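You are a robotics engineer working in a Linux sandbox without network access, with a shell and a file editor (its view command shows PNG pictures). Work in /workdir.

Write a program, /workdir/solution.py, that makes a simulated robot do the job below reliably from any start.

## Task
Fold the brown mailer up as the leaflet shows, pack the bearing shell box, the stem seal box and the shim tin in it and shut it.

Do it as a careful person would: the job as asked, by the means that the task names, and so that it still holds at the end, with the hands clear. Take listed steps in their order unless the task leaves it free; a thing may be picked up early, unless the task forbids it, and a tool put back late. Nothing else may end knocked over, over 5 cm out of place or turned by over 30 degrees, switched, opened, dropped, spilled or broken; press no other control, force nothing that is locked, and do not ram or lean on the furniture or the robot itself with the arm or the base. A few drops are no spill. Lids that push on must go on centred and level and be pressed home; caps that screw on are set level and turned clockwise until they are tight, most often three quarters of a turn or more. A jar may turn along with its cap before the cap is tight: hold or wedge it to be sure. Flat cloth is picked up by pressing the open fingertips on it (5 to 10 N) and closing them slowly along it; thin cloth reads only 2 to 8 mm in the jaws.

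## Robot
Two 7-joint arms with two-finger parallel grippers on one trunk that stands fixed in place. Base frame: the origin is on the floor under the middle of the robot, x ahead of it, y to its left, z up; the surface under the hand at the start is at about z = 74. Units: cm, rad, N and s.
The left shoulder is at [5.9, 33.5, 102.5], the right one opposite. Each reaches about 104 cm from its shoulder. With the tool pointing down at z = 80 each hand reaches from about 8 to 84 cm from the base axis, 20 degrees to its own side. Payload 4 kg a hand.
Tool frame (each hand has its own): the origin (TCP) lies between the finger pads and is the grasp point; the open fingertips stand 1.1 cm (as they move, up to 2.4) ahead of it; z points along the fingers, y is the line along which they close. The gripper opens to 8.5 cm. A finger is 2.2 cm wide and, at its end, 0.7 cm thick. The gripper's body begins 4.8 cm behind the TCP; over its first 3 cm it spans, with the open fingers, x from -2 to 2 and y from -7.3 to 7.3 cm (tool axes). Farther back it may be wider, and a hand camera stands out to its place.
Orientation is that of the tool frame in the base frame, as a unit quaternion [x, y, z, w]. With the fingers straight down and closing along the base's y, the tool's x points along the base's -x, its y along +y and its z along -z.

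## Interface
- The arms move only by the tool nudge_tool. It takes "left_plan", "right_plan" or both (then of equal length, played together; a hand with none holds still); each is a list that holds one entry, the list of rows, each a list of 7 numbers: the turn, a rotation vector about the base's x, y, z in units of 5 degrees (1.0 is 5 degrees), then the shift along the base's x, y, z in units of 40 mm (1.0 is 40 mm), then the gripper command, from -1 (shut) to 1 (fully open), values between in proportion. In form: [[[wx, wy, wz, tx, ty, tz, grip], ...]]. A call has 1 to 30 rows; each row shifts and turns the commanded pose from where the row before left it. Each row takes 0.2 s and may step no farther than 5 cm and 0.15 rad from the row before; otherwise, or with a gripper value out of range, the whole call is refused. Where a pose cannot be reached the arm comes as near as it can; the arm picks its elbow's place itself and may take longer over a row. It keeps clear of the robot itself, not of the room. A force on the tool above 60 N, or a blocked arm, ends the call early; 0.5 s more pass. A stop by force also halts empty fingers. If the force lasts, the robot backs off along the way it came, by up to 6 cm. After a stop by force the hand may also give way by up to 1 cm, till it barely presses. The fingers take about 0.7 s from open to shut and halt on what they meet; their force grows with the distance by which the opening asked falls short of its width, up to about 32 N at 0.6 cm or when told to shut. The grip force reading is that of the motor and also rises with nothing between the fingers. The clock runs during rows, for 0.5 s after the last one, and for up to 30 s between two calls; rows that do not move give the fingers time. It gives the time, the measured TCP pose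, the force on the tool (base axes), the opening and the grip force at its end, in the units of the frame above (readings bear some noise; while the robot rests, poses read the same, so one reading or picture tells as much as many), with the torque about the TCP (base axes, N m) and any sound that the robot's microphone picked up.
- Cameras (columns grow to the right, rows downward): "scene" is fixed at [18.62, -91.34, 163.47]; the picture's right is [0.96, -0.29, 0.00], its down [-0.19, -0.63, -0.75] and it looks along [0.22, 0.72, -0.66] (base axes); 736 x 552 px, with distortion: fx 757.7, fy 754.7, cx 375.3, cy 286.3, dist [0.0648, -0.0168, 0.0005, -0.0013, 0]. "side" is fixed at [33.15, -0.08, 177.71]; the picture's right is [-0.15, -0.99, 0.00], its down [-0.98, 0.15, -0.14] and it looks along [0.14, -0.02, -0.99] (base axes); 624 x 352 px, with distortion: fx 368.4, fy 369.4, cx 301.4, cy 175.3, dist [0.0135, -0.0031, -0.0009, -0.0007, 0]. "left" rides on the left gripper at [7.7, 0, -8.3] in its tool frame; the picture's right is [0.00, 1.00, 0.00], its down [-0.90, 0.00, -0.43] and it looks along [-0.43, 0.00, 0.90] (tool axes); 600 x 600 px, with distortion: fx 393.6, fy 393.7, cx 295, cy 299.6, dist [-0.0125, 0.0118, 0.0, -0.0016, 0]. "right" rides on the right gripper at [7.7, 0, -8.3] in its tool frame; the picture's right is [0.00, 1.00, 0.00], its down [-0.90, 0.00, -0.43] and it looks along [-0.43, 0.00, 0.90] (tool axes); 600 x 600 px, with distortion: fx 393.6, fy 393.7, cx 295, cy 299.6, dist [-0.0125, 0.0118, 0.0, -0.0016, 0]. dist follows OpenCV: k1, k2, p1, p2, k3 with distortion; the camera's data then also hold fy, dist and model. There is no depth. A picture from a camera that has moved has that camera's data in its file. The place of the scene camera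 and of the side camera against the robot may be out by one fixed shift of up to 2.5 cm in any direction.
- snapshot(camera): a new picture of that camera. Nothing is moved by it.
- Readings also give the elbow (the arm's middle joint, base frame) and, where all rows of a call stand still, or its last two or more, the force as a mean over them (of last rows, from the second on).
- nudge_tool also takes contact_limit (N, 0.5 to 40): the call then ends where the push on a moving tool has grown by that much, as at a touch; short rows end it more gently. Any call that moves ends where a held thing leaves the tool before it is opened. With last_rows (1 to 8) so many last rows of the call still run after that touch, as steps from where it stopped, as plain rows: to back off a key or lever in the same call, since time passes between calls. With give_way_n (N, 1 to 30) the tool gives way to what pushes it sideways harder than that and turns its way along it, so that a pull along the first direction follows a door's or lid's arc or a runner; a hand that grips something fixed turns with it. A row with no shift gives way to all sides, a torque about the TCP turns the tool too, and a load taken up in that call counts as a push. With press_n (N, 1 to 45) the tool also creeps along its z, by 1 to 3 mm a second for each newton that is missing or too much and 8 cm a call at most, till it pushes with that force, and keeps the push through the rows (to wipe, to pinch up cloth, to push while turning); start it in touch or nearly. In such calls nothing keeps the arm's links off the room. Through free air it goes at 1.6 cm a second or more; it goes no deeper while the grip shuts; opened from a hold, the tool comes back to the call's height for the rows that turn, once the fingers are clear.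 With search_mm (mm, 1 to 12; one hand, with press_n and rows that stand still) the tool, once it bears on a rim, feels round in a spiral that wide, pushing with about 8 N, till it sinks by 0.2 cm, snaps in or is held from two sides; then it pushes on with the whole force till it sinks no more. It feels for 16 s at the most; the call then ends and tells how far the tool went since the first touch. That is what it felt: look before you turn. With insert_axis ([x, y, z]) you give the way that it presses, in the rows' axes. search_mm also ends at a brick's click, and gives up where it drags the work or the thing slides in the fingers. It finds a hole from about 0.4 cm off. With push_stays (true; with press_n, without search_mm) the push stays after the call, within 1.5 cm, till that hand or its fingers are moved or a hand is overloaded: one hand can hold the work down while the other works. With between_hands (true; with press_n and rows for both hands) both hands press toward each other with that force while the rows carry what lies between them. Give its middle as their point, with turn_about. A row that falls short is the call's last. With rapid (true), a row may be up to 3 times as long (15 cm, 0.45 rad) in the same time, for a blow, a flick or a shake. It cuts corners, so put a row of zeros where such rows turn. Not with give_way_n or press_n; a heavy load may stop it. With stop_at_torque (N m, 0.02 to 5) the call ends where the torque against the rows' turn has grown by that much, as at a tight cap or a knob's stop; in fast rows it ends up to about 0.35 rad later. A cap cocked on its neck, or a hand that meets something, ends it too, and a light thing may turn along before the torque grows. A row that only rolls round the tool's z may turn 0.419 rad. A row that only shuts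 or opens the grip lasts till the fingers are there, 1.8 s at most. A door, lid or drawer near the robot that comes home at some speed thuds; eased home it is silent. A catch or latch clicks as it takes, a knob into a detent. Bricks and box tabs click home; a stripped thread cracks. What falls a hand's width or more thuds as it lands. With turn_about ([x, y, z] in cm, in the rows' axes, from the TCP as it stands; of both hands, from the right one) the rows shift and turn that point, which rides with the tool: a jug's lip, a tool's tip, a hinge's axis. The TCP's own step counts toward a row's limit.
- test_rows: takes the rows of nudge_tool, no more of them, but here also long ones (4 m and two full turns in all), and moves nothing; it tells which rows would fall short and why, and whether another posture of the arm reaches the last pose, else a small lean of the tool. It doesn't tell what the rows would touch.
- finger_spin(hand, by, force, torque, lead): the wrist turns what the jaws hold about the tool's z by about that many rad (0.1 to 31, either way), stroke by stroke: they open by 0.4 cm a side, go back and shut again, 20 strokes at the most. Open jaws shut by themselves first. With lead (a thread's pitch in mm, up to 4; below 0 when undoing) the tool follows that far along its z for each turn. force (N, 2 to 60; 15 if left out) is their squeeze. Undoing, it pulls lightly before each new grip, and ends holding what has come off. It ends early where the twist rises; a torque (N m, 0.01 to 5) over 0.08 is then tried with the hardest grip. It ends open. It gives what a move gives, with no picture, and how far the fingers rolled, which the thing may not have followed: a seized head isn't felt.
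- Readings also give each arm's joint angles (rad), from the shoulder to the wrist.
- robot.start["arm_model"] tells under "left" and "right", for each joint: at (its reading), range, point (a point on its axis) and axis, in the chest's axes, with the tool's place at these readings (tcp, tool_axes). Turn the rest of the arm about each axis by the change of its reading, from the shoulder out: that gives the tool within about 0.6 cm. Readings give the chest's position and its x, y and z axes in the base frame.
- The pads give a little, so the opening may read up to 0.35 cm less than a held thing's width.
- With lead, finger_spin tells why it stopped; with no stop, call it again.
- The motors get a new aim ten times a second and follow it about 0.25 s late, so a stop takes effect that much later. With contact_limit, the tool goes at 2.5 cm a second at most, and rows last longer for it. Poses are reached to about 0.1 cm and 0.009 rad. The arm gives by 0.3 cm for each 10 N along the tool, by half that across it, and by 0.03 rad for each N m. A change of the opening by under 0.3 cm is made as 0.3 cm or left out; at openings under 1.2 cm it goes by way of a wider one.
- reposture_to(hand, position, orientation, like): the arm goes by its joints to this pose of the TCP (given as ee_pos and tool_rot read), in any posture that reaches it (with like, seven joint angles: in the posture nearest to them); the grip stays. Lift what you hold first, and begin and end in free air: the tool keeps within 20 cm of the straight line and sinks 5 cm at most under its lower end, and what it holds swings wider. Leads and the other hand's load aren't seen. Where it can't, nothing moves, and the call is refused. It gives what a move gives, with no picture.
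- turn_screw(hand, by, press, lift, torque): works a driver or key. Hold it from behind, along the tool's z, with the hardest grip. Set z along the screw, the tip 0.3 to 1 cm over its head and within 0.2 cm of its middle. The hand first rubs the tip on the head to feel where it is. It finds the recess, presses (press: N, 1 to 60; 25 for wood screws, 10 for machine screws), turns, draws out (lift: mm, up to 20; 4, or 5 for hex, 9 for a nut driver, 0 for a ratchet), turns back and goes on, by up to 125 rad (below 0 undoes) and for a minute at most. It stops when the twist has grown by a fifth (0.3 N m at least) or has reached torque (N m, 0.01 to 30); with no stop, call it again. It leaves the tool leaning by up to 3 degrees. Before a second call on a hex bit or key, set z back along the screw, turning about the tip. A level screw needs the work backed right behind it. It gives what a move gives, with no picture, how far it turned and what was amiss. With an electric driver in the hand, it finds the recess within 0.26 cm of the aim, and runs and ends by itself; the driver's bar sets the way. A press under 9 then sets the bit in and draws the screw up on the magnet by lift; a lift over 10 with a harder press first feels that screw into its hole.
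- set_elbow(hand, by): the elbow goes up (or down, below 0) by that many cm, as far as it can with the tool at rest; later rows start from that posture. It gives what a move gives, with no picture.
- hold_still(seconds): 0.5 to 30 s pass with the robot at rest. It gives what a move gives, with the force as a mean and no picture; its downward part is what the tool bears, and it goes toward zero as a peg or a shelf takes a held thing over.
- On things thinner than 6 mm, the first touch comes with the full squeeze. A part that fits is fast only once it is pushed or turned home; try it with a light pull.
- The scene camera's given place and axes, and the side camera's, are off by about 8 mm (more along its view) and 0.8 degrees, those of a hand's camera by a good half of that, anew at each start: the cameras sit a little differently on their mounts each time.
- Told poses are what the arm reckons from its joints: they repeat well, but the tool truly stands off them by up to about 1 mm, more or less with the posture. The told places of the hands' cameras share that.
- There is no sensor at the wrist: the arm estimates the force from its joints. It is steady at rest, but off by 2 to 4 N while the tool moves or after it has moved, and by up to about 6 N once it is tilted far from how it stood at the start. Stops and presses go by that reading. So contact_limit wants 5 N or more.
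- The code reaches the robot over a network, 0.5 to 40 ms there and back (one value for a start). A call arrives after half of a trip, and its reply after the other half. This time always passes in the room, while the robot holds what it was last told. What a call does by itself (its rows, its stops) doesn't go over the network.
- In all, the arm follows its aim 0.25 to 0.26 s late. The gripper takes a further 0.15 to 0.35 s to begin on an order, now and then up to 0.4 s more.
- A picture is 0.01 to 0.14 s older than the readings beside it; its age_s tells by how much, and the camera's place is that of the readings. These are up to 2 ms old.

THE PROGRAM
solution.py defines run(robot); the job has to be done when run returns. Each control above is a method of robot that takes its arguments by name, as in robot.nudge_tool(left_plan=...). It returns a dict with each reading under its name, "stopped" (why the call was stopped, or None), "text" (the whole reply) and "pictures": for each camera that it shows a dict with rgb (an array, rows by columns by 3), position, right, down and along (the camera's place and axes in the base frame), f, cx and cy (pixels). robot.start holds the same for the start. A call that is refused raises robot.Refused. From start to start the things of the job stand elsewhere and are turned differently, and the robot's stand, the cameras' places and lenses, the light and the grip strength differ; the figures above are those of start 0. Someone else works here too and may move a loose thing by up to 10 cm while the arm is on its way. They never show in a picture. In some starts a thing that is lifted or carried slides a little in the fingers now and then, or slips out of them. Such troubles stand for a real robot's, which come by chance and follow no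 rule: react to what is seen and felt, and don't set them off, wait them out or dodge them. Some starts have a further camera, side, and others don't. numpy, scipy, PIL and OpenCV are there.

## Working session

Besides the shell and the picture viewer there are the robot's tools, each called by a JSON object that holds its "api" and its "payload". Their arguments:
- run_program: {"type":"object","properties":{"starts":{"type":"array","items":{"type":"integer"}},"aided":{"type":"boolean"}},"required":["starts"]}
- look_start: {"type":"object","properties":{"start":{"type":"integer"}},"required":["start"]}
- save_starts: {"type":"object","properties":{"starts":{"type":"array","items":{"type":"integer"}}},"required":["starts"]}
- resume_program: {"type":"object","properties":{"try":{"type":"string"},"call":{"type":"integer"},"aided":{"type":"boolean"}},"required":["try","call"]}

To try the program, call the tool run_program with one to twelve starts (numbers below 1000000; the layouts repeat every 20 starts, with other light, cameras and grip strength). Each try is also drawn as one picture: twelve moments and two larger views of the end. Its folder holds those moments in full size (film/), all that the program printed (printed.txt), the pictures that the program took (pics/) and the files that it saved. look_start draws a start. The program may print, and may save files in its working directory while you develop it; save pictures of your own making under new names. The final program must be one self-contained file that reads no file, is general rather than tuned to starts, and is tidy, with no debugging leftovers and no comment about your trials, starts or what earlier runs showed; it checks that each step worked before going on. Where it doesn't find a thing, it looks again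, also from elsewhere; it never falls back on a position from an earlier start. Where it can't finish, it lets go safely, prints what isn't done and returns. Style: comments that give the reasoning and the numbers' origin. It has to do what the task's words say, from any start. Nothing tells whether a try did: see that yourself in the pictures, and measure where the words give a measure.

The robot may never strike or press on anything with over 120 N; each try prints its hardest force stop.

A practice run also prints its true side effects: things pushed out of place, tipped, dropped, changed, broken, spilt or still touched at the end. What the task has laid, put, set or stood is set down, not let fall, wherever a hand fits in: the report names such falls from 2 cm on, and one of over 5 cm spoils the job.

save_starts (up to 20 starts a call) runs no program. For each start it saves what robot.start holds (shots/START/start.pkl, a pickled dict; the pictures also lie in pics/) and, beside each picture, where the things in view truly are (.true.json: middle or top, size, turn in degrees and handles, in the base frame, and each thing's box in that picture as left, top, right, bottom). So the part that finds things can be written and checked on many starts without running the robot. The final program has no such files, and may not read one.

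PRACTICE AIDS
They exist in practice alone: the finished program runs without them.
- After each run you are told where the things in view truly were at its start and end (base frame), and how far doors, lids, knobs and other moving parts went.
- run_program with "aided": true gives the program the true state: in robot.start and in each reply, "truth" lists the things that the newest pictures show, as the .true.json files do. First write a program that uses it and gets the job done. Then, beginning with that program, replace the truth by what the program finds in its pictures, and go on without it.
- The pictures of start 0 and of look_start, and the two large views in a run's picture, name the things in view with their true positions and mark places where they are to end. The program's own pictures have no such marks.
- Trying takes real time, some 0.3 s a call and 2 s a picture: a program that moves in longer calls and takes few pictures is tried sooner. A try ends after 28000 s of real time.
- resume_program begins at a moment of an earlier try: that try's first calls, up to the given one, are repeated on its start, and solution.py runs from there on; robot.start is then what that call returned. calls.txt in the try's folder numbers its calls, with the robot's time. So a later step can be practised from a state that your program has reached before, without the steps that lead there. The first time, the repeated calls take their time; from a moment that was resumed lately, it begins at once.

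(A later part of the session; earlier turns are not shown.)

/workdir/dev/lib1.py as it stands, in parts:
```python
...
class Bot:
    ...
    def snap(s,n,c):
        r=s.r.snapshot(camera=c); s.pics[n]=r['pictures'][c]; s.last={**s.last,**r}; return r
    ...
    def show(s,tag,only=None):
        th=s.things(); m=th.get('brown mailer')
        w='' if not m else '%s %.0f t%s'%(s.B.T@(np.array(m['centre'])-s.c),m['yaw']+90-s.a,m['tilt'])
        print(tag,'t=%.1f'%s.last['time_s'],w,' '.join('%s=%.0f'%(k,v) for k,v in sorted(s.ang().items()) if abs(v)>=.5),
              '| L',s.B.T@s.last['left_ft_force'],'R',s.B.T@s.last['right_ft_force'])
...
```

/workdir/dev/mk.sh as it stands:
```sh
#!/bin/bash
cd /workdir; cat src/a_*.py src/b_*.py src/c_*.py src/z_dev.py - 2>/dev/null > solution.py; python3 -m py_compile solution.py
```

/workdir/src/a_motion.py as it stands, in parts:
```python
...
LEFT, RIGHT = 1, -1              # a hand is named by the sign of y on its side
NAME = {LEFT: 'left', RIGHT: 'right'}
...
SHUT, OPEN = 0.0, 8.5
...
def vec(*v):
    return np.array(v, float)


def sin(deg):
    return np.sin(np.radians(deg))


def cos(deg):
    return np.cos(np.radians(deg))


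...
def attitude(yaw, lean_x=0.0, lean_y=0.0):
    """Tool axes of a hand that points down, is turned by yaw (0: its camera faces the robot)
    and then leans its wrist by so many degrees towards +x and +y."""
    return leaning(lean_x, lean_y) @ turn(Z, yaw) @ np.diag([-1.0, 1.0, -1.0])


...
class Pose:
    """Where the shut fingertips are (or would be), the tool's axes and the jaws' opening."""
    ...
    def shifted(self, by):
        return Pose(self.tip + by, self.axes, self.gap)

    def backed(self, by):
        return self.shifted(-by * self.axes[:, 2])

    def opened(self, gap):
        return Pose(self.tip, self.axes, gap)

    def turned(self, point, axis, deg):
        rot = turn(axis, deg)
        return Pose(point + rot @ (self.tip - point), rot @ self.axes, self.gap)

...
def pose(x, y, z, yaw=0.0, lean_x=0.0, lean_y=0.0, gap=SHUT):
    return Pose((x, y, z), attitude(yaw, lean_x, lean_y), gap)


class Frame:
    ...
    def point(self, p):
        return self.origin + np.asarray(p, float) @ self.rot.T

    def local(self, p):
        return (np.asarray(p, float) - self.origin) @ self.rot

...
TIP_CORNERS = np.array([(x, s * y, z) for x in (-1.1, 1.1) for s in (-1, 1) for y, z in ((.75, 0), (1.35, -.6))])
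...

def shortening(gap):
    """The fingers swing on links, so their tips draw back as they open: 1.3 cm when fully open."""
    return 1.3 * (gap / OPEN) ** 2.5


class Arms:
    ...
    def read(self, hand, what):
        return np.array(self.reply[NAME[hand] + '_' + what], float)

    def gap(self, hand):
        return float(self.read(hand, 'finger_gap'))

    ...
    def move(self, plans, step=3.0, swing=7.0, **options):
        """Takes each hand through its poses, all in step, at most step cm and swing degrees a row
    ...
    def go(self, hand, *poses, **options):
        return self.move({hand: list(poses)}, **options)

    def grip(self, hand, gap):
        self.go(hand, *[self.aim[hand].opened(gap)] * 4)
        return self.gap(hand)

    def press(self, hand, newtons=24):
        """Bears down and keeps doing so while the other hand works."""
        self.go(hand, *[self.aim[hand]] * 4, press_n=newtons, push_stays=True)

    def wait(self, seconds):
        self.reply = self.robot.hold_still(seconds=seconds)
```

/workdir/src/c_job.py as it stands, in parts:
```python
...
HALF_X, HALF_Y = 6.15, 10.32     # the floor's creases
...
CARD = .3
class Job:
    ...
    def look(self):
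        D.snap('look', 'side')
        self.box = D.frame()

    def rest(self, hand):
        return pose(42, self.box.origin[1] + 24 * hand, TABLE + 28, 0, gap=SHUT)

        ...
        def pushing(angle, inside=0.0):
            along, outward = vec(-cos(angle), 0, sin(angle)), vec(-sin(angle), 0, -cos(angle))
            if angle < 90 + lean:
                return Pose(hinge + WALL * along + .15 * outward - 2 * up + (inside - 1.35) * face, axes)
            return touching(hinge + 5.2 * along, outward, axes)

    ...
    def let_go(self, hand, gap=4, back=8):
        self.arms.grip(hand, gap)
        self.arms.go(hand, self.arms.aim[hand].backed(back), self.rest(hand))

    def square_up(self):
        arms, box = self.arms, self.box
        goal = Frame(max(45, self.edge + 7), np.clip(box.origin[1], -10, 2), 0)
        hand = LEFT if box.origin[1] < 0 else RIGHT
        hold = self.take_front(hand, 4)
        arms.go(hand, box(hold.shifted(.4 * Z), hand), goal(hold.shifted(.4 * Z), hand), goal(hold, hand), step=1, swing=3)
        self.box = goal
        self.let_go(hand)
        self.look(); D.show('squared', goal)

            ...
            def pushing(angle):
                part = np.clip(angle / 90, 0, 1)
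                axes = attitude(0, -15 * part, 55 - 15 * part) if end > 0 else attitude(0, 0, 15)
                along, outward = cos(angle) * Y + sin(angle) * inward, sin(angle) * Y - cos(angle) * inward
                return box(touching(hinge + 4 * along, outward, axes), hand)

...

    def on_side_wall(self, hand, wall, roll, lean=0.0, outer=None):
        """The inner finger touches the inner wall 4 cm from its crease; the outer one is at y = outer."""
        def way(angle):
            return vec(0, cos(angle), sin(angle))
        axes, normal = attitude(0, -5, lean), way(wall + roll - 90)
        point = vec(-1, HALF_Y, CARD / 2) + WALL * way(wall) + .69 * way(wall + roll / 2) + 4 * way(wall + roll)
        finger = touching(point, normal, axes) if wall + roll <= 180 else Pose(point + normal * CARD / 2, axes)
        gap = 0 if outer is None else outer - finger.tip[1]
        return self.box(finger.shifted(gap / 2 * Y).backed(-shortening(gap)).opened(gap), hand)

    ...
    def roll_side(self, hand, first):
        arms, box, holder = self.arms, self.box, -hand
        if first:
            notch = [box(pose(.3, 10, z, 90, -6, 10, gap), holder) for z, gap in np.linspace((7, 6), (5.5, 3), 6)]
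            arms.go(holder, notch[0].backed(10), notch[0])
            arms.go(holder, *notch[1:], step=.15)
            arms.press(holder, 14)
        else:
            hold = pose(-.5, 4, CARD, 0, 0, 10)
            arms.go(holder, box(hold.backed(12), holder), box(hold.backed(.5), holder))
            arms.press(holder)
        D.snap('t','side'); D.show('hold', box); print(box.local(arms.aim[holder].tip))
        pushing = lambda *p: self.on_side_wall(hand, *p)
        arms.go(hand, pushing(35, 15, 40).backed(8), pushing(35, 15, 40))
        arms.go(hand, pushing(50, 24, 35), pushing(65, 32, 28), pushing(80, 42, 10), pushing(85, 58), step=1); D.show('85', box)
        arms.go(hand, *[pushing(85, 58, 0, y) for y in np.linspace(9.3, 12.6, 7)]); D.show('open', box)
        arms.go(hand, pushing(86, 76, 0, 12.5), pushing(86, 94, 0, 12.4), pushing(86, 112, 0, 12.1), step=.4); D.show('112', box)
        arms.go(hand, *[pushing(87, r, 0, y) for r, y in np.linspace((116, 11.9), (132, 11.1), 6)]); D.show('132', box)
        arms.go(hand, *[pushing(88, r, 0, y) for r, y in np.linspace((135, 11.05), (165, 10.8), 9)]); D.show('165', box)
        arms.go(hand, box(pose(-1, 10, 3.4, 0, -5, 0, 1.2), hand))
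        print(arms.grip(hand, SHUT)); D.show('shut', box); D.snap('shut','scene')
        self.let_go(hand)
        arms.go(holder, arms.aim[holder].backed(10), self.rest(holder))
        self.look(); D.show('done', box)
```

```bash
cd /workdir && grep -n "" runs/040_start8/calls.txt | sed -n 100,125p | cut -c1-60; python3 - <<'E'
s=open('/workdir/src/c_job.py').read()
s=s.replace("pose(.3, 10, z, 90, -6, 10, gap), holder) for z, gap in np.linspace((7, 6), (5.5, 3), 6)]","pose(0, 10, z, 90, 0, 10, gap), holder) for z, gap in np.linspace((7, 5.6), (5.4, 2.8), 6)]")
s=s.replace("""D.show('open', box)
""","""D.show('open', box)
        if first:
            arms.go(holder, notch[-1], step=.2); D.show('light', box)
""")
open('/workdir/src/c_job.py','w').write(s)
E
dev/mk.sh <<'E'
def test(j):
    j.look(); D.show('start',j.box)
    j.roll_side(LEFT,True)
E
grep -n "270\.\|269\.\|271\." runs/040_start8/calls.txt
```

```text
100:100 254.1 s nudge_tool
101:101 257.4 s nudge_tool
102:102 259.9 s hold_still
103:103 263.9 s nudge_tool
104:104 265.9 s nudge_tool
105:105 269.7 s nudge_tool
106:106 269.7 s snapshot
107:107 273.8 s nudge_tool
108:108 276.8 s nudge_tool
109:109 278.6 s nudge_tool
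110:110 278.6 s snapshot
111:111 280.9 s nudge_tool
112:112 284.7 s nudge_tool
113:113 286.6 s nudge_tool
114:114 290.7 s nudge_tool
115:115 292.4 s nudge_tool
116:116 295.0 s nudge_tool
117:117 296.7 s nudge_tool
118:118 302.8 s nudge_tool
119:119 302.8 s snapshot
120:120 309.7 s nudge_tool
121:121 310.6 s nudge_tool
122:122 313.7 s nudge_tool
123:123 317.8 s nudge_tool
124:124 317.8 s snapshot
105:105 269.7 s nudge_tool
106:106 269.7 s snapshot
```

{"api": "resume_program", "payload": {"try": "040_start8", "call": 106, "aided": true}}

```text
start 8: the program ran to its end; ended at 319 s after 20 calls; force stops 0; side effects: none; picture: runs/041_start8/film.png
truly, at the start (base frame, cm): brown mailer middle [49.3, 3.4, 74.1], turned -88.0 degrees; bearing shell box middle [43.7, -29.4, 74.8], turned -174.0 degrees; brown mailer inside top [49.7, 3.4, 74.3], turned -88.0 degrees; stem seal box middle [58.2, 35.8, 74.8], turned 175.0 degrees; shim tin middle [72.9, -16.8, 74.8], turned -79.0 degrees; brown mailer right inner wall middle [50.0, -17.9, 74.2], turned to 0.0 degrees (shut 90.0, open 0.0); brown mailer right wall top middle [49.8, -14.2, 74.2], turned to 0.0 degrees (shut 90.0, open 0.0); brown mailer right outer wall middle [49.7, -10.4, 74.1], turned to -0.0 degrees (shut 90.0, open 0.0); brown mailer right front ear middle [40.2, -9.7, 74.2], turned to -0.0 degrees (shut 90.0, open 0.0); brown mailer left inner wall middle [48.6, 24.7, 74.1], turned to 0.0 degrees (shut 90.0, open 0.0); brown mailer left wall top middle [48.7, 21.0, 74.1], turned to 0.0 degrees (shut 90.0, open 0.0); brown mailer left outer wall middle [48.8, 17.2, 74.1], turned to -0.0 degrees (shut 90.0, open 0.0); brown mailer right back ear middle [59.2, -9.1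, 74.1], turned to 0.0 degrees (shut 90.0, open 0.0); brown mailer left back ear middle [58.3, 16.4, 74.1], turned to 0.0 degrees (shut 90.0, open 0.0); brown mailer left front ear middle [39.4, 15.8, 74.1], turned to -0.0 degrees (shut 90.0, open 0.0); brown mailer left lid wing middle [68.0, 15.8, 74.1], turned to 0.0 degrees (shut 90.0, open 0.0)
truly, at the end (base frame, cm): brown mailer middle [46.6, 1.5, 74.1], turned -95.0 degrees; bearing shell box middle [43.7, -29.4, 74.8], turned -174.0 degrees; brown mailer inside top [47.0, 1.5, 74.3], turned -95.0 degrees; stem seal box middle [58.2, 35.8, 74.8], turned 175.0 degrees; shim tin middle [72.9, -16.8, 74.8], turned -79.0 degrees; brown mailer right inner wall middle [45.0, -16.7, 81.7], turned to 1.2 degrees (shut 90.0, open 0.0); brown mailer right lid wing middle [53.1, -10.9, 87.0], turned to -1.5 degrees (shut 90.0, open 0.0); brown mailer left inner wall middle [47.8, 15.1, 83.3], turned to 6.4 degrees (shut 90.0, open 0.0); brown mailer left lid wing middle [55.2, 12.6, 87.0], turned to -0.1 degrees (shut 90.0, open 0.0); brown mailer right wall top middle [45.2, -14.1, 79.1], turned to 1.2 degrees (shut 90.0, open 0.0); brown mailer left wall top middle [47.9, 16.2, 79.7], turned to 52.9 degrees (shut 90.0, open 0.0); brown mailer tuck flap middle [55.2, 0.8, 96.0], turned to -0.0 degrees (shut 90.0, open 0.0); brown mailer left front ear middle [43.6, 11.8, 77.8], turned to 89.3 degrees (shut 90.0, open 0.0); brown mailer right front ear middle [41.8, -8.3, 77.8], turned to 85.5 degrees (shut 90.0, open 0.0); brown mailer right outer wall middle [45.5, -11.3, 76.5], turned to 42.6 degrees (shut 90.0, open 0.0); brown mailer left outer wall middle [47.7, 14.1, 76.8], turned to 49.2 degrees (shut 90.0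, open 0.0)
truly, parts that move: brown mailer right inner wall turns from 90 (shut) to 0 (open) degrees: 0 at the start, 0 to 10.9 on the way, 1.2 at the end; brown mailer right wall top turns from 90 (shut) to 0 (open) degrees: 0 at the start, 0 to 13.1 on the way, 1.2 at the end; brown mailer right outer wall turns from 90 (shut) to 0 (open) degrees: -0 at the start, -0 to 90.4 on the way, 42.6 at the end; brown mailer right front ear turns from 90 (shut) to 0 (open) degrees: -0 at the start, -0 to 90.1 on the way, 85.5 at the end; brown mailer left inner wall turns from 90 (shut) to 0 (open) degrees: 0 at the start, 0 to 17.3 on the way, 6.4 at the end; brown mailer left wall top turns from 90 (shut) to 0 (open) degrees: 0 at the start, 0 to 90.4 on the way, 52.9 at the end; brown mailer left outer wall turns from 90 (shut) to 0 (open) degrees: -0 at the start, -0 to 90.4 on the way, 49.2 at the end; brown mailer right back ear turns from 90 (shut) to 0 (open) degrees: 0 at the start, 0 to 90.7 on the way, 87.3 at the end
start t=270 [0.  0.  0.1] 0 t0 F=82 lfe=89 lo=45 rfe=86 ro=46 | L [0 1 0] R [1 0 0]
hold t=279 [0.  0.  0.1] 0 t0 B=90 F=92 Lid=-4 lfe=89 rbe=88 rfe=88 ro=42 | L [0 1 0] R [-1 -2 14]
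[ 0.2  -9.89  5.68]
85 t=285 [0.  0.  0.2] 0 t0 B=91 F=92 lfe=90 li=13 lo=90 lt=29 rbe=88 rfe=88 ro=42 | L [-1  3  1] R [-2 -1 14]
open t=287 [0.  0.  0.1] 0 t0 B=91 F=92 lfe=90 li=11 lo=90 lt=31 rbe=88 rfe=88 ro=42 | L [1 0 0] R [-1 -1 14]
light t=289 [0.  0.  0.2] 0 t0 B=91 F=92 lfe=90 li=11 lo=90 lt=32 rbe=88 rfe=88 ro=42 rw=-2 | L [ 1  1 -1] R [ 2  0 10]
112 t=293 [0.  0.  0.1] 0 t0 B=91 F=92 lbe=90 lfe=90 li=17 lo=89 lt=75 rbe=88 rfe=88 ro=42 rw=-2 | L [-2 -3 10] R [ 1  1 10]
132 t=295 [0.  0.  0.1] 0 t0 B=91 F=92 lbe=89 lfe=90 li=14 lo=86 lt=81 rbe=88 rfe=88 ro=42 rw=-2 | L [-2  3  8] R [ 1  1 10]
  note: stopped in row 9 (left hand): the held thing left the tool; the commanded pose is now the measured one
165 t=297 [0.  0.  0.1] 0 t0 B=89 F=92 lbe=89 lfe=90 li=14 lo=85 lt=82 rbe=88 rfe=88 ro=42 rw=-2 | L [-3  1  4] R [ 1 -1  3]
  note: stopped in row 1 (left hand): the held thing left the tool; the commanded pose is now the measured one
5.03
shut t=305 [0.  0.  0.1] 0 t0 B=87 F=90 lbe=88 lfe=89 li=14 lo=81 lt=90 rbe=87 rfe=88 ro=42 rw=-2 | L [ 0 -1  4] R [1 0 4]
  note: stopped in row 2 (left hand): the held thing left the tool; the commanded pose is now the measured one
done t=319 [0.  0.  0.1] 0 t0 F=82 lfe=89 li=6 lo=49 lt=53 rfe=86 ro=43 rw=-2 | L [-1  0 -2] R [2 0 1]
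```

```bash
cd /workdir && python3 - <<'E'
s=open('/workdir/src/c_job.py').read()
i=s.index("            notch = ["); k=s.index("        else:\n            hold = pose(-.5, 4")
s=s[:i]+"""            notch = box(pose(0, 10, 6, 90, 0, 10, 4.4), holder)
            arms.go(holder, notch.backed(10), notch.backed(1.5))
            arms.go(holder, notch, step=.3); D.show('6', box)
            arms.grip(holder, 2.8); D.show('g%.2f'%arms.gap(holder), box)
            arms.go(holder, arms.aim[holder].shifted(-.55 * Z), step=.2)
"""+s[k:]
s=s.replace("""        if first:
            arms.go(holder, notch[-1], step=.2); D.show('light', box)
""","")
open('/workdir/src/c_job.py','w').write(s)
E
dev/mk.sh <<'E'
def test(j):
    j.look(); D.show('start',j.box)
    j.roll_side(LEFT,True)
E
```

```text
(no output)
```

{"api": "resume_program", "payload": {"try": "040_start8", "call": 106, "aided": true}}

```text
start 8: the program ran to its end; ended at 306 s after 19 calls; force stops 0; side effects: none; picture: runs/042_start8/film.png
truly, at the start (base frame, cm): brown mailer middle [49.3, 3.4, 74.1], turned -88.0 degrees; bearing shell box middle [43.7, -29.4, 74.8], turned -174.0 degrees; brown mailer inside top [49.7, 3.4, 74.3], turned -88.0 degrees; stem seal box middle [58.2, 35.8, 74.8], turned 175.0 degrees; shim tin middle [72.9, -16.8, 74.8], turned -79.0 degrees; brown mailer right inner wall middle [50.0, -17.9, 74.2], turned to 0.0 degrees (shut 90.0, open 0.0); brown mailer right wall top middle [49.8, -14.2, 74.2], turned to 0.0 degrees (shut 90.0, open 0.0); brown mailer right outer wall middle [49.7, -10.4, 74.1], turned to -0.0 degrees (shut 90.0, open 0.0); brown mailer right front ear middle [40.2, -9.7, 74.2], turned to -0.0 degrees (shut 90.0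, open 0.0); brown mailer left inner wall middle [48.6, 24.7, 74.1], turned to 0.0 degrees (shut 90.0, open 0.0); brown mailer left wall top middle [48.7, 21.0, 74.1], turned to 0.0 degrees (shut 90.0, open 0.0); brown mailer left outer wall middle [48.8, 17.2, 74.1], turned to -0.0 degrees (shut 90.0, open 0.0); brown mailer right back ear middle [59.2, -9.1, 74.1], turned to 0.0 degrees (shut 90.0, open 0.0); brown mailer left back ear middle [58.3, 16.4, 74.1], turned to 0.0 degrees (shut 90.0, open 0.0); brown mailer left front ear middle [39.4, 15.8, 74.1], turned to -0.0 degrees (shut 90.0, open 0.0); brown mailer left lid wing middle [68.0, 15.8, 74.1], turned to 0.0 degrees (shut 90.0, open 0.0)
truly, at the end (base frame, cm): brown mailer middle [46.6, 1.9, 74.1], turned -95.0 degrees; bearing shell box middle [43.7, -29.4, 74.8], turned -174.0 degrees; brown mailer inside top [47.0, 1.8, 74.3], turned -95.0 degrees; stem seal box middle [58.2, 35.8, 74.8], turned 175.0 degrees; shim tin middle [72.9, -16.8, 74.8], turned -79.0 degrees; brown mailer right inner wall middle [45.0, -16.4, 81.6], turned to 1.3 degrees (shut 90.0, open 0.0); brown mailer right lid wing middle [53.1, -10.6, 87.0], turned to -0.8 degrees (shut 90.0, open 0.0); brown mailer left lid wing middle [55.2, 12.9, 87.0], turned to 0.0 degrees (shut 90.0, open 0.0); brown mailer left inner wall middle [47.7, 13.7, 82.3], turned to 33.9 degrees (shut 90.0, open 0.0); brown mailer left wall top middle [47.9, 16.4, 79.8], turned to 56.6 degrees (shut 90.0, open 0.0); brown mailer right wall top middle [45.2, -13.8, 79.0], turned to 1.2 degrees (shut 90.0, open 0.0); brown mailer tuck flap middle [55.2, 1.1, 96.0], turned to -0.0 degrees (shut 90.0, open 0.0); brown mailer left front ear middle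 [43.7, 12.2, 77.8], turned to 89.1 degrees (shut 90.0, open 0.0); brown mailer left outer wall middle [47.8, 14.3, 76.8], turned to 50.6 degrees (shut 90.0, open 0.0); brown mailer right front ear middle [41.8, -8.0, 77.8], turned to 84.0 degrees (shut 90.0, open 0.0); brown mailer right outer wall middle [45.5, -11.0, 76.5], turned to 42.2 degrees (shut 90.0, open 0.0)
truly, parts that move: brown mailer right inner wall turns from 90 (shut) to 0 (open) degrees: 0 at the start, 0 to 1.4 on the way, 1.3 at the end; brown mailer right wall top turns from 90 (shut) to 0 (open) degrees: 0 at the start, 0 to 1.3 on the way, 1.2 at the end; brown mailer right outer wall turns from 90 (shut) to 0 (open) degrees: -0 at the start, -0 to 45.5 on the way, 42.2 at the end; brown mailer right front ear turns from 90 (shut) to 0 (open) degrees: -0 at the start, -0 to 88.4 on the way, 84 at the end; brown mailer left inner wall turns from 90 (shut) to 0 (open) degrees: 0 at the start, 0 to 64.7 on the way, 33.9 at the end; brown mailer left wall top turns from 90 (shut) to 0 (open) degrees: 0 at the start, 0 to 99.9 on the way, 56.6 at the end; brown mailer left outer wall turns from 90 (shut) to 0 (open) degrees: -0 at the start, -0 to 90.4 on the way, 50.6 at the end; brown mailer right back ear turns from 90 (shut) to 0 (open) degrees: 0 at the start, 0 to 88.5 on the way, 84.4 at the end
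start t=270 [0.  0.  0.1] 0 t0 F=82 lfe=89 lo=45 rfe=86 ro=46 | L [0 1 0] R [1 0 0]
6 t=275 [0.  0.  0.1] 0 t0 B=80 F=84 lfe=89 rbe=86 rfe=86 ro=46 | L [-2  1  0] R [1 0 5]
g2.86 t=277 [0.  0.  0.1] 0 t0 B=85 F=86 lfe=89 rbe=86 rfe=86 ro=46 | L [-1  1  0] R [0 0 4]
hold t=280 [0.  0.  0.1] 0 t0 B=86 F=87 lfe=89 rbe=87 rfe=86 ro=44 | L [-1  1  0] R [0 0 6]
[ -0.   -10.     5.45]
85 t=286 [ 0.01 -0.1   0.2 ] 0 t1 B=88 F=89 lfe=90 li=13 lo=90 lt=28 rbe=87 rfe=87 ro=44 | L [-1  2  1] R [0 0 5]
open t=287 [ 0.01 -0.1   0.3 ] 0 t1 B=88 F=89 lfe=90 li=11 lo=90 lt=32 rbe=88 rfe=88 ro=44 | L [ 1  1 -1] R [0 1 4]
112 t=291 [ 0.02 -0.2   0.1 ] 0 t0 B=88 F=89 lbe=90 lfe=90 li=10 lo=90 lt=92 rbe=88 rfe=88 ro=44 | L [0 1 0] R [1 1 5]
132 t=292 [ 0.02 -0.2   0.1 ] 0 t0 B=88 F=89 lbe=90 lfe=90 li=25 lo=90 lt=100 rbe=88 rfe=88 ro=44 | L [-1  1  2] R [1 1 5]
165 t=295 [ 0.01 -0.1   0.1 ] 0 t0 B=88 F=89 lbe=90 lfe=90 li=60 lo=90 lt=100 rbe=88 rfe=88 ro=44 | L [-2 -3  3] R [1 1 5]
2.04
shut t=297 [-0.03  0.3   0.1 ] 0 t0 B=88 F=89 lbe=90 lfe=90 li=65 lo=89 lt=97 rbe=85 rfe=86 ro=43 | L [-2 -2  3] R [1 2 6]
done t=306 [-0.04  0.4   0.1 ] 0 t0 F=82 lfe=89 li=34 lo=51 lt=57 rfe=84 ro=42 | L [0 1 0] R [ 1  0 -1]
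```

```bash
cd /workdir && python3 - <<'E'
s=open('/workdir/src/c_job.py').read()
s=s.replace("lean=0.0, outer=None):","lean=0.0, outer=None, out=4.0):").replace("+ 4 * way(wall + roll)","+ out * way(wall + roll)")
i=s.index("        arms.go(hand, *[pushing(88, r, 0, y)"); k=s.index("        self.let_go(hand)\n        arms.go(holder, arms.aim[holder].backed(10)")
s=s[:i]+"""        arms.go(hand, *[pushing(89, r, 0, y, d) for r, y, d in np.linspace((135, 11.05, 4.2), (158, 10.7, 6.3), 8)]); D.show('158', box)
        print(box.local(arms.aim[hand].tip), arms.aim[hand].gap)
        arms.go(hand, *[box(pose(-1, y, 1.0, 0, -5, 0, g), hand) for y, g in np.linspace((9.2, 2.4), (10, 0), 5)]); D.show('%.2f'%arms.gap(hand), box)
        print(arms.grip(hand, SHUT), arms.read(hand,'finger_force')); D.show('shut', box); D.snap('shut','scene')
"""+s[k:]
open('/workdir/src/c_job.py','w').write(s)
E
dev/mk.sh <<'E'
def test(j):
    j.look(); D.show('start',j.box)
    j.roll_side(LEFT,True)
E
```

```text
(no output)
```

{"api": "resume_program", "payload": {"try": "040_start8", "call": 106, "aided": true}}

```text
start 8: the program ran to its end; ended at 308 s after 19 calls; force stops 0; side effects: none; picture: runs/043_start8/film.png
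truly, at the start (base frame, cm): brown mailer middle [49.3, 3.4, 74.1], turned -88.0 degrees; bearing shell box middle [43.7, -29.4, 74.8], turned -174.0 degrees; brown mailer inside top [49.7, 3.4, 74.3], turned -88.0 degrees; stem seal box middle [58.2, 35.8, 74.8], turned 175.0 degrees; shim tin middle [72.9, -16.8, 74.8], turned -79.0 degrees; brown mailer right inner wall middle [50.0, -17.9, 74.2], turned to 0.0 degrees (shut 90.0, open 0.0); brown mailer right wall top middle [49.8, -14.2, 74.2], turned to 0.0 degrees (shut 90.0, open 0.0); brown mailer right outer wall middle [49.7, -10.4, 74.1], turned to -0.0 degrees (shut 90.0, open 0.0); brown mailer right front ear middle [40.2, -9.7, 74.2], turned to -0.0 degrees (shut 90.0, open 0.0); brown mailer left inner wall middle [48.6, 24.7, 74.1], turned to 0.0 degrees (shut 90.0, open 0.0); brown mailer left wall top middle [48.7, 21.0, 74.1], turned to 0.0 degrees (shut 90.0, open 0.0); brown mailer left outer wall middle [48.8, 17.2, 74.1], turned to -0.0 degrees (shut 90.0, open 0.0); brown mailer right back ear middle [59.2, -9.1, 74.1], turned to 0.0 degrees (shut 90.0, open 0.0); brown mailer left back ear middle [58.3, 16.4, 74.1], turned to 0.0 degrees (shut 90.0, open 0.0); brown mailer left front ear middle [39.4, 15.8, 74.1], turned to -0.0 degrees (shut 90.0, open 0.0); brown mailer left lid wing middle [68.0, 15.8, 74.1], turned to 0.0 degrees (shut 90.0, open 0.0)
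truly, at the end (base frame, cm): brown mailer middle [46.6, 1.5, 74.1], turned -95.0 degrees; bearing shell box middle [43.7, -29.4, 74.8], turned -174.0 degrees; brown mailer inside top [47.0, 1.5, 74.3], turned -95.0 degrees; stem seal box middle [58.2, 35.8, 74.8], turned 175.0 degrees; shim tin middle [72.9, -16.8, 74.8], turned -79.0 degrees; brown mailer right lid wing middle [52.1, -10.8, 87.1], turned to -0.9 degrees (shut 90.0, open 0.0); brown mailer right inner wall middle [45.1, -16.8, 81.6], turned to 1.1 degrees (shut 90.0, open 0.0); brown mailer left lid wing middle [54.1, 12.7, 87.1], turned to 0.0 degrees (shut 90.0, open 0.0); brown mailer right wall top middle [45.3, -14.2, 79.0], turned to 1.1 degrees (shut 90.0, open 0.0); brown mailer tuck flap middle [53.4, 0.9, 96.1], turned to -0.0 degrees (shut 90.0, open 0.0); brown mailer left wall top middle [47.5, 11.5, 81.1], turned to 78.9 degrees (shut 90.0, open 0.0); brown mailer left front ear middle [43.7, 11.8, 77.8], turned to 89.5 degrees (shut 90.0, open 0.0); brown mailer right front ear middle [42.0, -8.4, 77.8], turned to 84.5 degrees (shut 90.0, open 0.0); brown mailer right outer wall middle [45.5, -11.4, 76.5], turned to 41.9 degrees (shut 90.0, open 0.0); brown mailer left outer wall middle [47.5, 11.8, 77.6], turned to 89.7 degrees (shut 90.0, open 0.0); brown mailer left inner wall middle [47.5, 11.1, 77.8], turned to 100.4 degrees (shut 90.0, open 0.0)
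truly, parts that move: brown mailer right inner wall turns from 90 (shut) to 0 (open) degrees: 0 at the start, 0 to 1.4 on the way, 1.1 at the end; brown mailer right wall top turns from 90 (shut) to 0 (open) degrees: 0 at the start, 0 to 1.3 on the way, 1.1 at the end; brown mailer right outer wall turns from 90 (shut) to 0 (open) degrees: -0 at the start, -0 to 45.5 on the way, 41.9 at the end; brown mailer right front ear turns from 90 (shut) to 0 (open) degrees: -0 at the start, -0 to 88.2 on the way, 84.5 at the end; brown mailer left inner wall turns from 90 (shut) to 0 (open) degrees: 0 at the start, 0 to 109.4 on the way, 100.4 at the end; brown mailer left wall top turns from 90 (shut) to 0 (open) degrees: 0 at the start, 0 to 99.8 on the way, 78.9 at the end; brown mailer left outer wall turns from 90 (shut) to 0 (open) degrees: -0 at the start, -0 to 90.4 on the way, 89.7 at the end; brown mailer right back ear turns from 90 (shut) to 0 (open) degrees: 0 at the start, 0 to 88.6 on the way, 85.4 at the end
start t=270 [0.  0.  0.1] 0 t0 F=82 lfe=89 lo=45 rfe=86 ro=46 | L [0 1 0] R [1 0 0]
6 t=275 [0.  0.  0.1] 0 t0 B=80 F=84 lfe=89 rbe=86 rfe=86 ro=46 | L [-2  1  0] R [1 0 5]
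g2.79 t=277 [0.  0.  0.1] 0 t0 B=85 F=85 lfe=89 rbe=87 rfe=86 ro=46 | L [-1  1  0] R [0 0 4]
hold t=280 [0.  0.  0.1] 0 t0 B=87 F=88 lfe=89 rbe=87 rfe=86 ro=46 | L [-1  1  0] R [0 0 6]
[ -0.   -10.     5.45]
85 t=286 [ 0.01 -0.1   0.3 ] 0 t1 B=88 F=89 lfe=90 li=13 lo=90 lt=29 rbe=87 rfe=86 ro=46 | L [-1  2  2] R [-1  0  4]
open t=287 [ 0.01 -0.1   0.2 ] 0 t1 B=88 F=89 lfe=90 li=11 lo=90 lt=31 rbe=89 rfe=88 ro=46 | L [0 2 0] R [0 1 5]
112 t=291 [ 0.02 -0.2   0.1 ] 0 t0 B=88 F=89 lbe=90 lfe=90 li=11 lo=90 lt=92 rbe=88 rfe=88 ro=46 | L [0 1 0] R [0 0 4]
132 t=292 [ 0.02 -0.2   0.1 ] 0 t0 B=88 F=89 lbe=90 lfe=90 li=25 lo=90 lt=100 rbe=88 rfe=88 ro=46 | L [-1  0  2] R [0 0 4]
158 t=295 [ 0.02 -0.2   0.1 ] 0 t0 B=88 F=89 lbe=90 lfe=90 li=58 lo=90 lt=99 rbe=88 rfe=88 ro=46 | L [-2  0  0] R [0 0 4]
[-0.99  8.93  1.33] 3.533833029460612
0.92 t=297 [0.  0.  0.1] 0 t0 B=89 F=90 lbe=90 lfe=90 li=109 lo=90 lt=71 rbe=86 rfe=86 ro=42 | L [-4  0  4] R [0 0 6]
0.92 14.0
shut t=299 [0.  0.  0.1] 0 t0 B=89 F=90 lbe=90 lfe=90 li=109 lo=90 lt=71 rbe=86 rfe=86 ro=42 | L [-4  0  4] R [0 0 6]
done t=308 [0.  0.  0.1] 0 t0 F=84 lfe=90 li=100 lo=90 lt=79 rfe=84 ro=42 | L [-2  2 -1] R [0 1 0]
```

```bash
cd /workdir && tail -8 runs/043_start8/calls.txt; grep -i -c "click\|sound" runs/043_start8/printed.txt; dev/mk.sh <<'E'
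def test(j):
    j.look(); arms,box=j.arms,j.box; D.show('start',box)
    print(list(arms.reply.keys()))
    arms.grip(LEFT,2); D.show('open',box)
    top=box(pose(-1,10,7.6,0,-5,0,2))
    arms.go(LEFT,top.backed(1)); arms.grip(LEFT,0); D.show('up',box)
    for z in (7.4,7.2,7.0,6.8,6.6,6.4):
        arms.go(LEFT,box(pose(-1,10,z,0,-5)),step=.2); D.snap('a','side'); D.show('z%.1f'%z,box)
    print(arms.reply['text'][:1500])
    arms.move({h:[arms.aim[h].backed(10),j.rest(h)] for h in NAME}); j.look(); D.show('end',box)
E
```

```text
118 295.2 s nudge_tool
119 297.4 s nudge_tool
120 298.7 s nudge_tool
121 298.7 s snapshot
122 301.0 s nudge_tool
123 303.9 s nudge_tool
124 308.0 s nudge_tool
125 308.0 s snapshot
0
```

{"api": "resume_program", "payload": {"try": "043_start8", "call": 120, "aided": true}}

```text
start 8: the program ran to its end; ended at 315 s after 18 calls; force stops 0; side effects: none; picture: runs/044_start8/film.png
truly, at the start (base frame, cm): brown mailer middle [49.3, 3.4, 74.1], turned -88.0 degrees; bearing shell box middle [43.7, -29.4, 74.8], turned -174.0 degrees; brown mailer inside top [49.7, 3.4, 74.3], turned -88.0 degrees; stem seal box middle [58.2, 35.8, 74.8], turned 175.0 degrees; shim tin middle [72.9, -16.8, 74.8], turned -79.0 degrees; brown mailer right inner wall middle [50.0, -17.9, 74.2], turned to 0.0 degrees (shut 90.0, open 0.0); brown mailer right wall top middle [49.8, -14.2, 74.2], turned to 0.0 degrees (shut 90.0, open 0.0); brown mailer right outer wall middle [49.7, -10.4, 74.1], turned to -0.0 degrees (shut 90.0, open 0.0); brown mailer right front ear middle [40.2, -9.7, 74.2], turned to -0.0 degrees (shut 90.0, open 0.0); brown mailer left inner wall middle [48.6, 24.7, 74.1], turned to 0.0 degrees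 (shut 90.0, open 0.0); brown mailer left wall top middle [48.7, 21.0, 74.1], turned to 0.0 degrees (shut 90.0, open 0.0); brown mailer left outer wall middle [48.8, 17.2, 74.1], turned to -0.0 degrees (shut 90.0, open 0.0); brown mailer right back ear middle [59.2, -9.1, 74.1], turned to 0.0 degrees (shut 90.0, open 0.0); brown mailer left back ear middle [58.3, 16.4, 74.1], turned to 0.0 degrees (shut 90.0, open 0.0); brown mailer left front ear middle [39.4, 15.8, 74.1], turned to -0.0 degrees (shut 90.0, open 0.0); brown mailer left lid wing middle [68.0, 15.8, 74.1], turned to 0.0 degrees (shut 90.0, open 0.0)
truly, at the end (base frame, cm): brown mailer middle [46.6, 1.5, 74.1], turned -95.0 degrees; bearing shell box middle [43.7, -29.4, 74.8], turned -174.0 degrees; brown mailer inside top [47.0, 1.5, 74.3], turned -95.0 degrees; stem seal box middle [58.2, 35.8, 74.8], turned 175.0 degrees; shim tin middle [72.9, -16.8, 74.8], turned -79.0 degrees; brown mailer right lid wing middle [52.1, -10.8, 87.1], turned to -0.9 degrees (shut 90.0, open 0.0); brown mailer right inner wall middle [45.1, -16.9, 81.6], turned to 1.1 degrees (shut 90.0, open 0.0); brown mailer left lid wing middle [54.1, 12.7, 87.1], turned to 0.0 degrees (shut 90.0, open 0.0); brown mailer right wall top middle [45.3, -14.2, 79.0], turned to 1.1 degrees (shut 90.0, open 0.0); brown mailer tuck flap middle [53.4, 0.9, 96.1], turned to -0.0 degrees (shut 90.0, open 0.0); brown mailer left wall top middle [47.5, 11.5, 81.1], turned to 89.8 degrees (shut 90.0, open 0.0); brown mailer right outer wall middle [45.5, -11.4, 76.5], turned to 41.7 degrees (shut 90.0, open 0.0); brown mailer left front ear middle [44.1, 11.8, 77.5], turned to 89.5 degrees (shut 90.0, open 0.0); brown mailer right front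 ear middle [42.4, -8.3, 77.5], turned to 86.3 degrees (shut 90.0, open 0.0); brown mailer left outer wall middle [47.5, 11.8, 77.6], turned to 89.6 degrees (shut 90.0, open 0.0); brown mailer left inner wall middle [47.5, 11.1, 77.7], turned to 89.6 degrees (shut 90.0, open 0.0)
truly, parts that move: brown mailer right inner wall turns from 90 (shut) to 0 (open) degrees: 0 at the start, 0 to 1.4 on the way, 1.1 at the end; brown mailer right wall top turns from 90 (shut) to 0 (open) degrees: 0 at the start, 0 to 1.3 on the way, 1.1 at the end; brown mailer right outer wall turns from 90 (shut) to 0 (open) degrees: -0 at the start, -0 to 45.5 on the way, 41.7 at the end; brown mailer right front ear turns from 90 (shut) to 0 (open) degrees: -0 at the start, -0 to 88.2 on the way, 86.3 at the end; brown mailer left inner wall turns from 90 (shut) to 0 (open) degrees: 0 at the start, 0 to 109.4 on the way, 89.6 at the end; brown mailer left wall top turns from 90 (shut) to 0 (open) degrees: 0 at the start, 0 to 99.8 on the way, 89.8 at the end; brown mailer left outer wall turns from 90 (shut) to 0 (open) degrees: -0 at the start, -0 to 90.4 on the way, 89.6 at the end; brown mailer right back ear turns from 90 (shut) to 0 (open) degrees: 0 at the start, 0 to 88.6 on the way, 85.4 at the end
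start t=299 [0.  0.  0.1] 0 t0 B=89 F=90 lbe=90 lfe=90 li=109 lo=90 lt=71 rbe=86 rfe=86 ro=42 | L [-4  0  4] R [0 0 6]
['stopped', 'text', 'time_s', 'left_ee_pos', 'left_tool_rot', 'left_ft_force', 'left_mean force', 'left_ft_torque', 'left_finger_gap', 'left_finger_force', 'left_joint angles', 'left_elbow', 'right_ee_pos', 'right_tool_rot', 'right_ft_force', 'right_mean force', 'right_ft_torque', 'right_finger_gap', 'right_finger_force', 'right_joint angles', 'right_elbow', "left joints allow a turn about the tool's z of", 'chest position', 'chest axes', 'truth', 'pictures', 'arm_model']
open t=301 [0.  0.  0.2] 0 t0 B=89 F=90 lbe=90 lfe=90 li=101 lo=90 lt=78 rbe=86 rfe=86 ro=42 | L [-3 -1 -1] R [0 0 6]
up t=305 [0.  0.  0.1] 0 t0 B=89 F=90 lfe=90 li=100 lo=90 lt=79 rbe=85 rfe=86 ro=42 | L [ 0  1 -1] R [0 0 6]
  note: heard: click, click
z7.4 t=307 [0.  0.  0.1] 0 t0 B=89 F=90 lbe=90 lfe=90 li=99 lo=90 lt=81 rbe=85 rfe=86 ro=42 | L [-2  0  4] R [0 0 6]
z7.2 t=308 [0.  0.  0.1] 0 t0 B=89 F=90 lbe=90 lfe=90 li=99 lo=90 lt=81 rbe=85 rfe=86 ro=42 | L [-2  1  8] R [0 0 6]
z7.0 t=308 [0.  0.  0.1] 0 t0 B=89 F=90 lbe=90 lfe=90 li=98 lo=90 lt=81 rbe=85 rfe=86 ro=42 | L [-4  1 11] R [0 0 5]
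z6.8 t=309 [0.  0.  0.1] 0 t0 B=89 F=90 lbe=90 lfe=90 li=95 lo=90 lt=84 rbe=85 rfe=86 ro=42 | L [-4  1 14] R [0 0 5]
z6.6 t=310 [0.  0.  0.1] 0 t0 B=89 F=90 lbe=90 lfe=90 li=91 lo=90 lt=88 rbe=85 rfe=86 ro=42 | L [-5  1 18] R [1 0 5]
z6.4 t=310 [0.  0.  0.1] 0 t0 B=89 F=90 lbe=90 lfe=90 li=90 lo=90 lt=90 rbe=85 rfe=86 ro=42 | L [-5  2 20] R [0 0 5]
time_s: 310.4
left_ee_pos: [46.2, 11.37, 83.56]
left_tool_rot: [0.045, 0.998, -0.001, 0.044]
left_ft_force: [-5.0, 1.7, 20.2]
left_ft_torque: [0.12, -0.02, -0.1]
left_finger_gap: 0.0
left_finger_force: 12.2
left_joint angles: [-0.188, 0.986, -1.257, 1.829, 1.131, 1.154, 1.761]
left_elbow: [39.99, 40.49, 126.2]
right_ee_pos: [45.78, -8.89, 82.06]
right_tool_rot: [0.736, 0.671, 0.067, -0.056]
right_ft_force: [0.5, 0.2, 5.4]
right_ft_torque: [-0.06, 0.06, -0.02]
right_finger_gap: 2.89
right_finger_force: 0.0
right_joint angles: [-0.113, 0.808, -0.888, 1.847, 0.735, 0.724, 0.361]
right_elbow: [35.8, -37.21, 131.9]
left joints allow a turn about the tool's z of: [1.396, -6.283]
chest position: [-0.05, -0.01, 102.49]
chest axes: [[1.0, 0.0, 0.0005], [0.0, 1.0, 0.0], [-0.0005, 0.0, 1.0]]
end t=315 [0.  0.  0.1] 0 t0 F=90 lfe=90 li=90 lo=90 lt=90 rfe=86 ro=42 | L [-1  1 -3] R [ 1  2 -1]
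```

```bash
cd /workdir && tail -2 runs/044_start8/calls.txt; python3 - <<'E'
s=open('/workdir/src/c_job.py').read()
i=s.index("        print(arms.grip(hand, SHUT), arms.read(hand,'finger_force')); D.show('shut'")
s=s[:i]+"""        arms.grip(hand, 2)
        top = box(pose(-1, 10, 7.7, 0, -5), hand)
        arms.go(hand, top.backed(.5).opened(2)); arms.grip(hand, SHUT); D.show('up', box)
        arms.go(hand, top); arms.press(hand, 24); D.show('pressed', box); print(box.local(arms.aim[hand].tip))
        arms.move({h: [arms.aim[h].backed(10), self.rest(h)] for h in NAME})
        self.look(); D.show('done', box)
"""
open('/workdir/src/c_job.py','w').write(s)
E
dev/mk.sh <<'E'
def test(j):
    j.look(); D.show('start',j.box)
    j.roll_side(RIGHT,False)
E
```

```text
137 314.7 s nudge_tool
138 314.7 s snapshot
```

{"api": "resume_program", "payload": {"try": "044_start8", "call": 138, "aided": true}}

```text
start 8: the program ran to its end; ended at 346 s after 18 calls; force stops 0; side effects: none; picture: runs/045_start8/film.png
truly, at the start (base frame, cm): brown mailer middle [49.3, 3.4, 74.1], turned -88.0 degrees; bearing shell box middle [43.7, -29.4, 74.8], turned -174.0 degrees; brown mailer inside top [49.7, 3.4, 74.3], turned -88.0 degrees; stem seal box middle [58.2, 35.8, 74.8], turned 175.0 degrees; shim tin middle [72.9, -16.8, 74.8], turned -79.0 degrees; brown mailer right inner wall middle [50.0, -17.9, 74.2], turned to 0.0 degrees (shut 90.0, open 0.0); brown mailer right wall top middle [49.8, -14.2, 74.2], turned to 0.0 degrees (shut 90.0, open 0.0); brown mailer right outer wall middle [49.7, -10.4, 74.1], turned to -0.0 degrees (shut 90.0, open 0.0); brown mailer right front ear middle [40.2, -9.7, 74.2], turned to -0.0 degrees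 (shut 90.0, open 0.0); brown mailer left inner wall middle [48.6, 24.7, 74.1], turned to 0.0 degrees (shut 90.0, open 0.0); brown mailer left wall top middle [48.7, 21.0, 74.1], turned to 0.0 degrees (shut 90.0, open 0.0); brown mailer left outer wall middle [48.8, 17.2, 74.1], turned to -0.0 degrees (shut 90.0, open 0.0); brown mailer right back ear middle [59.2, -9.1, 74.1], turned to 0.0 degrees (shut 90.0, open 0.0); brown mailer left back ear middle [58.3, 16.4, 74.1], turned to 0.0 degrees (shut 90.0, open 0.0); brown mailer left front ear middle [39.4, 15.8, 74.1], turned to -0.0 degrees (shut 90.0, open 0.0); brown mailer left lid wing middle [68.0, 15.8, 74.1], turned to 0.0 degrees (shut 90.0, open 0.0)
truly, at the end (base frame, cm): brown mailer middle [46.6, 2.2, 74.1], turned -95.0 degrees; bearing shell box middle [43.7, -29.4, 74.8], turned -174.0 degrees; brown mailer inside top [47.0, 2.1, 74.3], turned -95.0 degrees; stem seal box middle [58.2, 35.8, 74.8], turned 175.0 degrees; shim tin middle [72.9, -16.8, 74.8], turned -79.0 degrees; brown mailer right lid wing middle [52.1, -10.1, 87.1], turned to -0.9 degrees (shut 90.0, open 0.0); brown mailer left lid wing middle [54.0, 13.4, 87.1], turned to 0.0 degrees (shut 90.0, open 0.0); brown mailer left wall top middle [47.4, 12.2, 81.0], turned to 94.7 degrees (shut 90.0, open 0.0); brown mailer right wall top middle [45.8, -7.8, 81.1], turned to 82.0 degrees (shut 90.0, open 0.0); brown mailer tuck flap middle [53.3, 1.6, 96.1], turned to -0.0 degrees (shut 90.0, open 0.0); brown mailer left front ear middle [44.1, 12.4, 77.5], turned to 89.6 degrees (shut 90.0, open 0.0); brown mailer left outer wall middle [47.5, 12.5, 77.6], turned to 89.6 degrees (shut 90.0, open 0.0); brown mailer left inner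 wall middle [47.4, 11.8, 77.6], turned to 84.7 degrees (shut 90.0, open 0.0); brown mailer right outer wall middle [45.7, -8.1, 77.6], turned to 89.6 degrees (shut 90.0, open 0.0); brown mailer right inner wall middle [45.8, -7.4, 77.7], turned to 97.3 degrees (shut 90.0, open 0.0); brown mailer lid middle [53.0, 1.6, 87.0], turned to -1.1 degrees (shut 90.0, open 0.0)
truly, parts that move: brown mailer right inner wall turns from 90 (shut) to 0 (open) degrees: 0 at the start, 0 to 109.4 on the way, 97.3 at the end; brown mailer right wall top turns from 90 (shut) to 0 (open) degrees: 0 at the start, 0 to 99.7 on the way, 82 at the end; brown mailer right outer wall turns from 90 (shut) to 0 (open) degrees: -0 at the start, -0 to 90.4 on the way, 89.6 at the end; brown mailer right front ear turns from 90 (shut) to 0 (open) degrees: -0 at the start, -0 to 90 on the way, 89.6 at the end; brown mailer left inner wall turns from 90 (shut) to 0 (open) degrees: 0 at the start, 0 to 109.3 on the way, 84.7 at the end; brown mailer left wall top turns from 90 (shut) to 0 (open) degrees: 0 at the start, 0 to 94.7 on the way, 94.7 at the end; brown mailer left outer wall turns from 90 (shut) to 0 (open) degrees: -0 at the start, -0 to 90.4 on the way, 89.6 at the end; brown mailer right back ear turns from 90 (shut) to 0 (open) degrees: 0 at the start, 0 to 90 on the way, 90 at the end
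start t=315 [0.  0.  0.1] 0 t0 F=90 lfe=90 li=90 lo=90 lt=90 rfe=86 ro=42 | L [-1  1 -3] R [1 2 0]
hold t=319 [0.06 0.41 0.2 ] 0 t0 B=89 F=90 lfe=90 li=87 lo=90 lt=92 rbe=85 rfe=86 ro=41 | L [-3 -4 18] R [1 1 1]
[-0.44  3.6   0.31]
85 t=325 [0.06 0.41 0.1 ] 0 t0 B=89 F=90 lfe=90 li=85 lo=90 lt=94 rfe=90 ri=13 ro=90 rt=25 | L [-3 -2 24] R [ 1 -2  2]
open t=327 [0.06 0.41 0.1 ] 0 t0 B=89 F=90 lfe=90 li=85 lo=90 lt=94 rfe=90 ri=12 ro=90 rt=28 | L [-2 -2 24] R [2 0 2]
112 t=330 [0.06 0.41 0.1 ] 0 t0 B=89 F=90 lfe=90 li=85 lo=90 lt=94 rbe=90 rfe=90 ri=11 ro=89 rt=95 | L [-2 -2 24] R [2 1 3]
132 t=332 [0.06 0.41 0.1 ] 0 t0 B=89 F=90 lfe=90 li=85 lo=90 lt=94 rbe=90 rfe=90 ri=28 ro=90 rt=100 | L [-2 -2 24] R [0 2 6]
158 t=334 [0.06 0.41 0.1 ] 0 t0 B=89 F=90 lfe=90 li=85 lo=90 lt=94 rbe=90 rfe=90 ri=61 ro=90 rt=99 | L [-2 -2 24] R [0 2 1]
[-0.99 -8.93  1.33] 3.533833029460612
0.92 t=336 [0.07 0.31 0.1 ] 0 t0 B=89 F=90 lfe=90 li=85 lo=90 lt=95 rbe=90 rfe=90 ri=109 ro=90 rt=71 | L [-3 -4 24] R [1 5 9]
up t=341 [0.07 0.31 0.1 ] 0 t0 B=89 F=90 lfe=90 li=85 lo=90 lt=95 rfe=90 ri=100 ro=90 rt=79 | L [-3 -3 25] R [2 1 1]
  note: heard: click, click
pressed t=343 [0.07 0.31 0.1 ] 0 t0 B=89 F=90 lfe=90 li=85 lo=90 lt=95 rbe=90 rfe=90 ri=97 ro=90 rt=82 | L [-2 -3 25] R [-2 -3 23]
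[-1.03 -9.86  7.23]
done t=346 [-0.06  0.7   0.1 ] 0 t0 F=90 lfe=90 li=85 lo=90 lt=95 rfe=90 ri=97 ro=90 rt=82 | L [ 1  0 -1] R [ 1 -1  0]
```

```bash
cd /workdir && tail -1 runs/045_start8/calls.txt; python3 - <<'E'
s=open('/workdir/src/a_motion.py').read()
s=s.replace('''def shortening(gap):''','''def astride(point, normal, axes, across, stop=None):
    """One finger touches the card at point. The other, which lies from it in the direction across,
    is opened till its pad is at stop along that direction."""
    corners = np.vstack([TIP_CORNERS, [(-1.1, 0, 0), (1.1, 0, 0)]]) @ axes.T
    tip = point + normal * (.15 + np.max(-corners[corners @ across < .1 + 1.1 * abs(axes[:, 0] @ across)] @ normal))
    gap = 0.0 if stop is None else stop - tip @ across
    return Pose(tip + gap / 2 * across, axes, gap).backed(-shortening(gap))


def shortening(gap):''')
open('/workdir/src/a_motion.py','w').write(s)
s=open('/workdir/src/c_job.py').read()
s=s.replace("hold = pose(-.5, 4, CARD, 0, 0, 10)\n            arms.go","hold = pose(-.5, 2, CARD, 0, 0, 8)\n            arms.go").replace("pose(-1, 10, 7.7, 0, -5)","pose(-1, 9.65, 7.7, 0, -5)").replace("arms.press(hand, 24)","arms.press(hand, 26)")
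s+='''
    def pin(self, holder, y):
        hold = self.box(pose(-2.5, y, CARD, 0, -15, 8), holder)
        self.arms.go(holder, hold.backed(14), hold.backed(.5))
        self.arms.press(holder)

    def flap(self, hand, deep=115):
        arms, box = self.arms, self.box
        crease = vec(HALF_X + .2, 0, 19.02)
        grasp = Pose(crease + (0, 6, 3), attitude(270, 0, 90))
        folded = lambda a: box(grasp.turned(crease, Y, -a), hand)
        start = folded(0).opened(5)
        arms.go(hand, box(pose(0, 26, 26, 180, 0, 45), hand), start.backed(12), start)
        print('gap', arms.grip(hand, SHUT)); D.show('pinch', box)
        arms.go(hand, *[folded(a) for a in np.linspace(0, deep, 13)[1:]], swing=5); D.snap('a','side'); D.show('deep', box)
        arms.wait(4)
        arms.go(hand, *[folded(a) for a in np.linspace(deep, .6 * deep, 6)[1:]], swing=5)
        arms.grip(hand, 3)
        arms.go(hand, arms.aim[hand].backed(12).opened(SHUT)); D.snap('a','side'); D.show('flap', box)

    def wing(self, hand, deep=150):
        arms, box = self.arms, self.box
        axes = attitude(90, 0, 65)

        def pushing(angle, stop=None):
            along, outward = vec(-sin(angle), cos(angle), 0), vec(cos(angle), sin(angle), 0)
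            return box(astride(vec(HALF_X, 9.2, 12.5) + 4 * along, outward, axes, X, stop), hand)

        arms.go(hand, pushing(-20).backed(10), pushing(-20))
        for aa in ((0, 15, 30, 45), (60, 75, 88)):
            arms.go(hand, *[pushing(a) for a in aa], step=1); D.snap('a','side'); D.show('%d' % aa[-1], box)
        arms.go(hand, *[pushing(88, x) for x in np.linspace(2.5, 7, 6)]); D.show('open', box)
        arms.go(hand, *[pushing(a, x) for a, x in np.linspace((92, 7), (deep, 6.4), 12)], step=.4); D.snap('a','side'); D.show('deep', box)
        arms.wait(4)
        arms.go(hand, *[pushing(a, x) for a, x in np.linspace((deep, 6.4), (80, 7), 6)], pushing(80, 7).backed(10).opened(SHUT))
        arms.go(hand, self.rest(hand)); D.snap('a','side'); D.show('wing', box)
'''
open('/workdir/src/c_job.py','w').write(s)
E
dev/mk.sh <<'E'
def test(j):
    j.look(); D.show('start',j.box); arms=j.arms
    j.pin(RIGHT,2); j.flap(LEFT); j.wing(LEFT)
    arms.go(RIGHT,arms.aim[RIGHT].backed(14),j.rest(RIGHT)); j.look()
    j.pin(LEFT,2); j.wing(RIGHT)
    arms.go(LEFT,arms.aim[LEFT].backed(14),j.rest(LEFT)); j.look(); D.show('end',j.box)
E
```

```text
156 346.3 s snapshot
```

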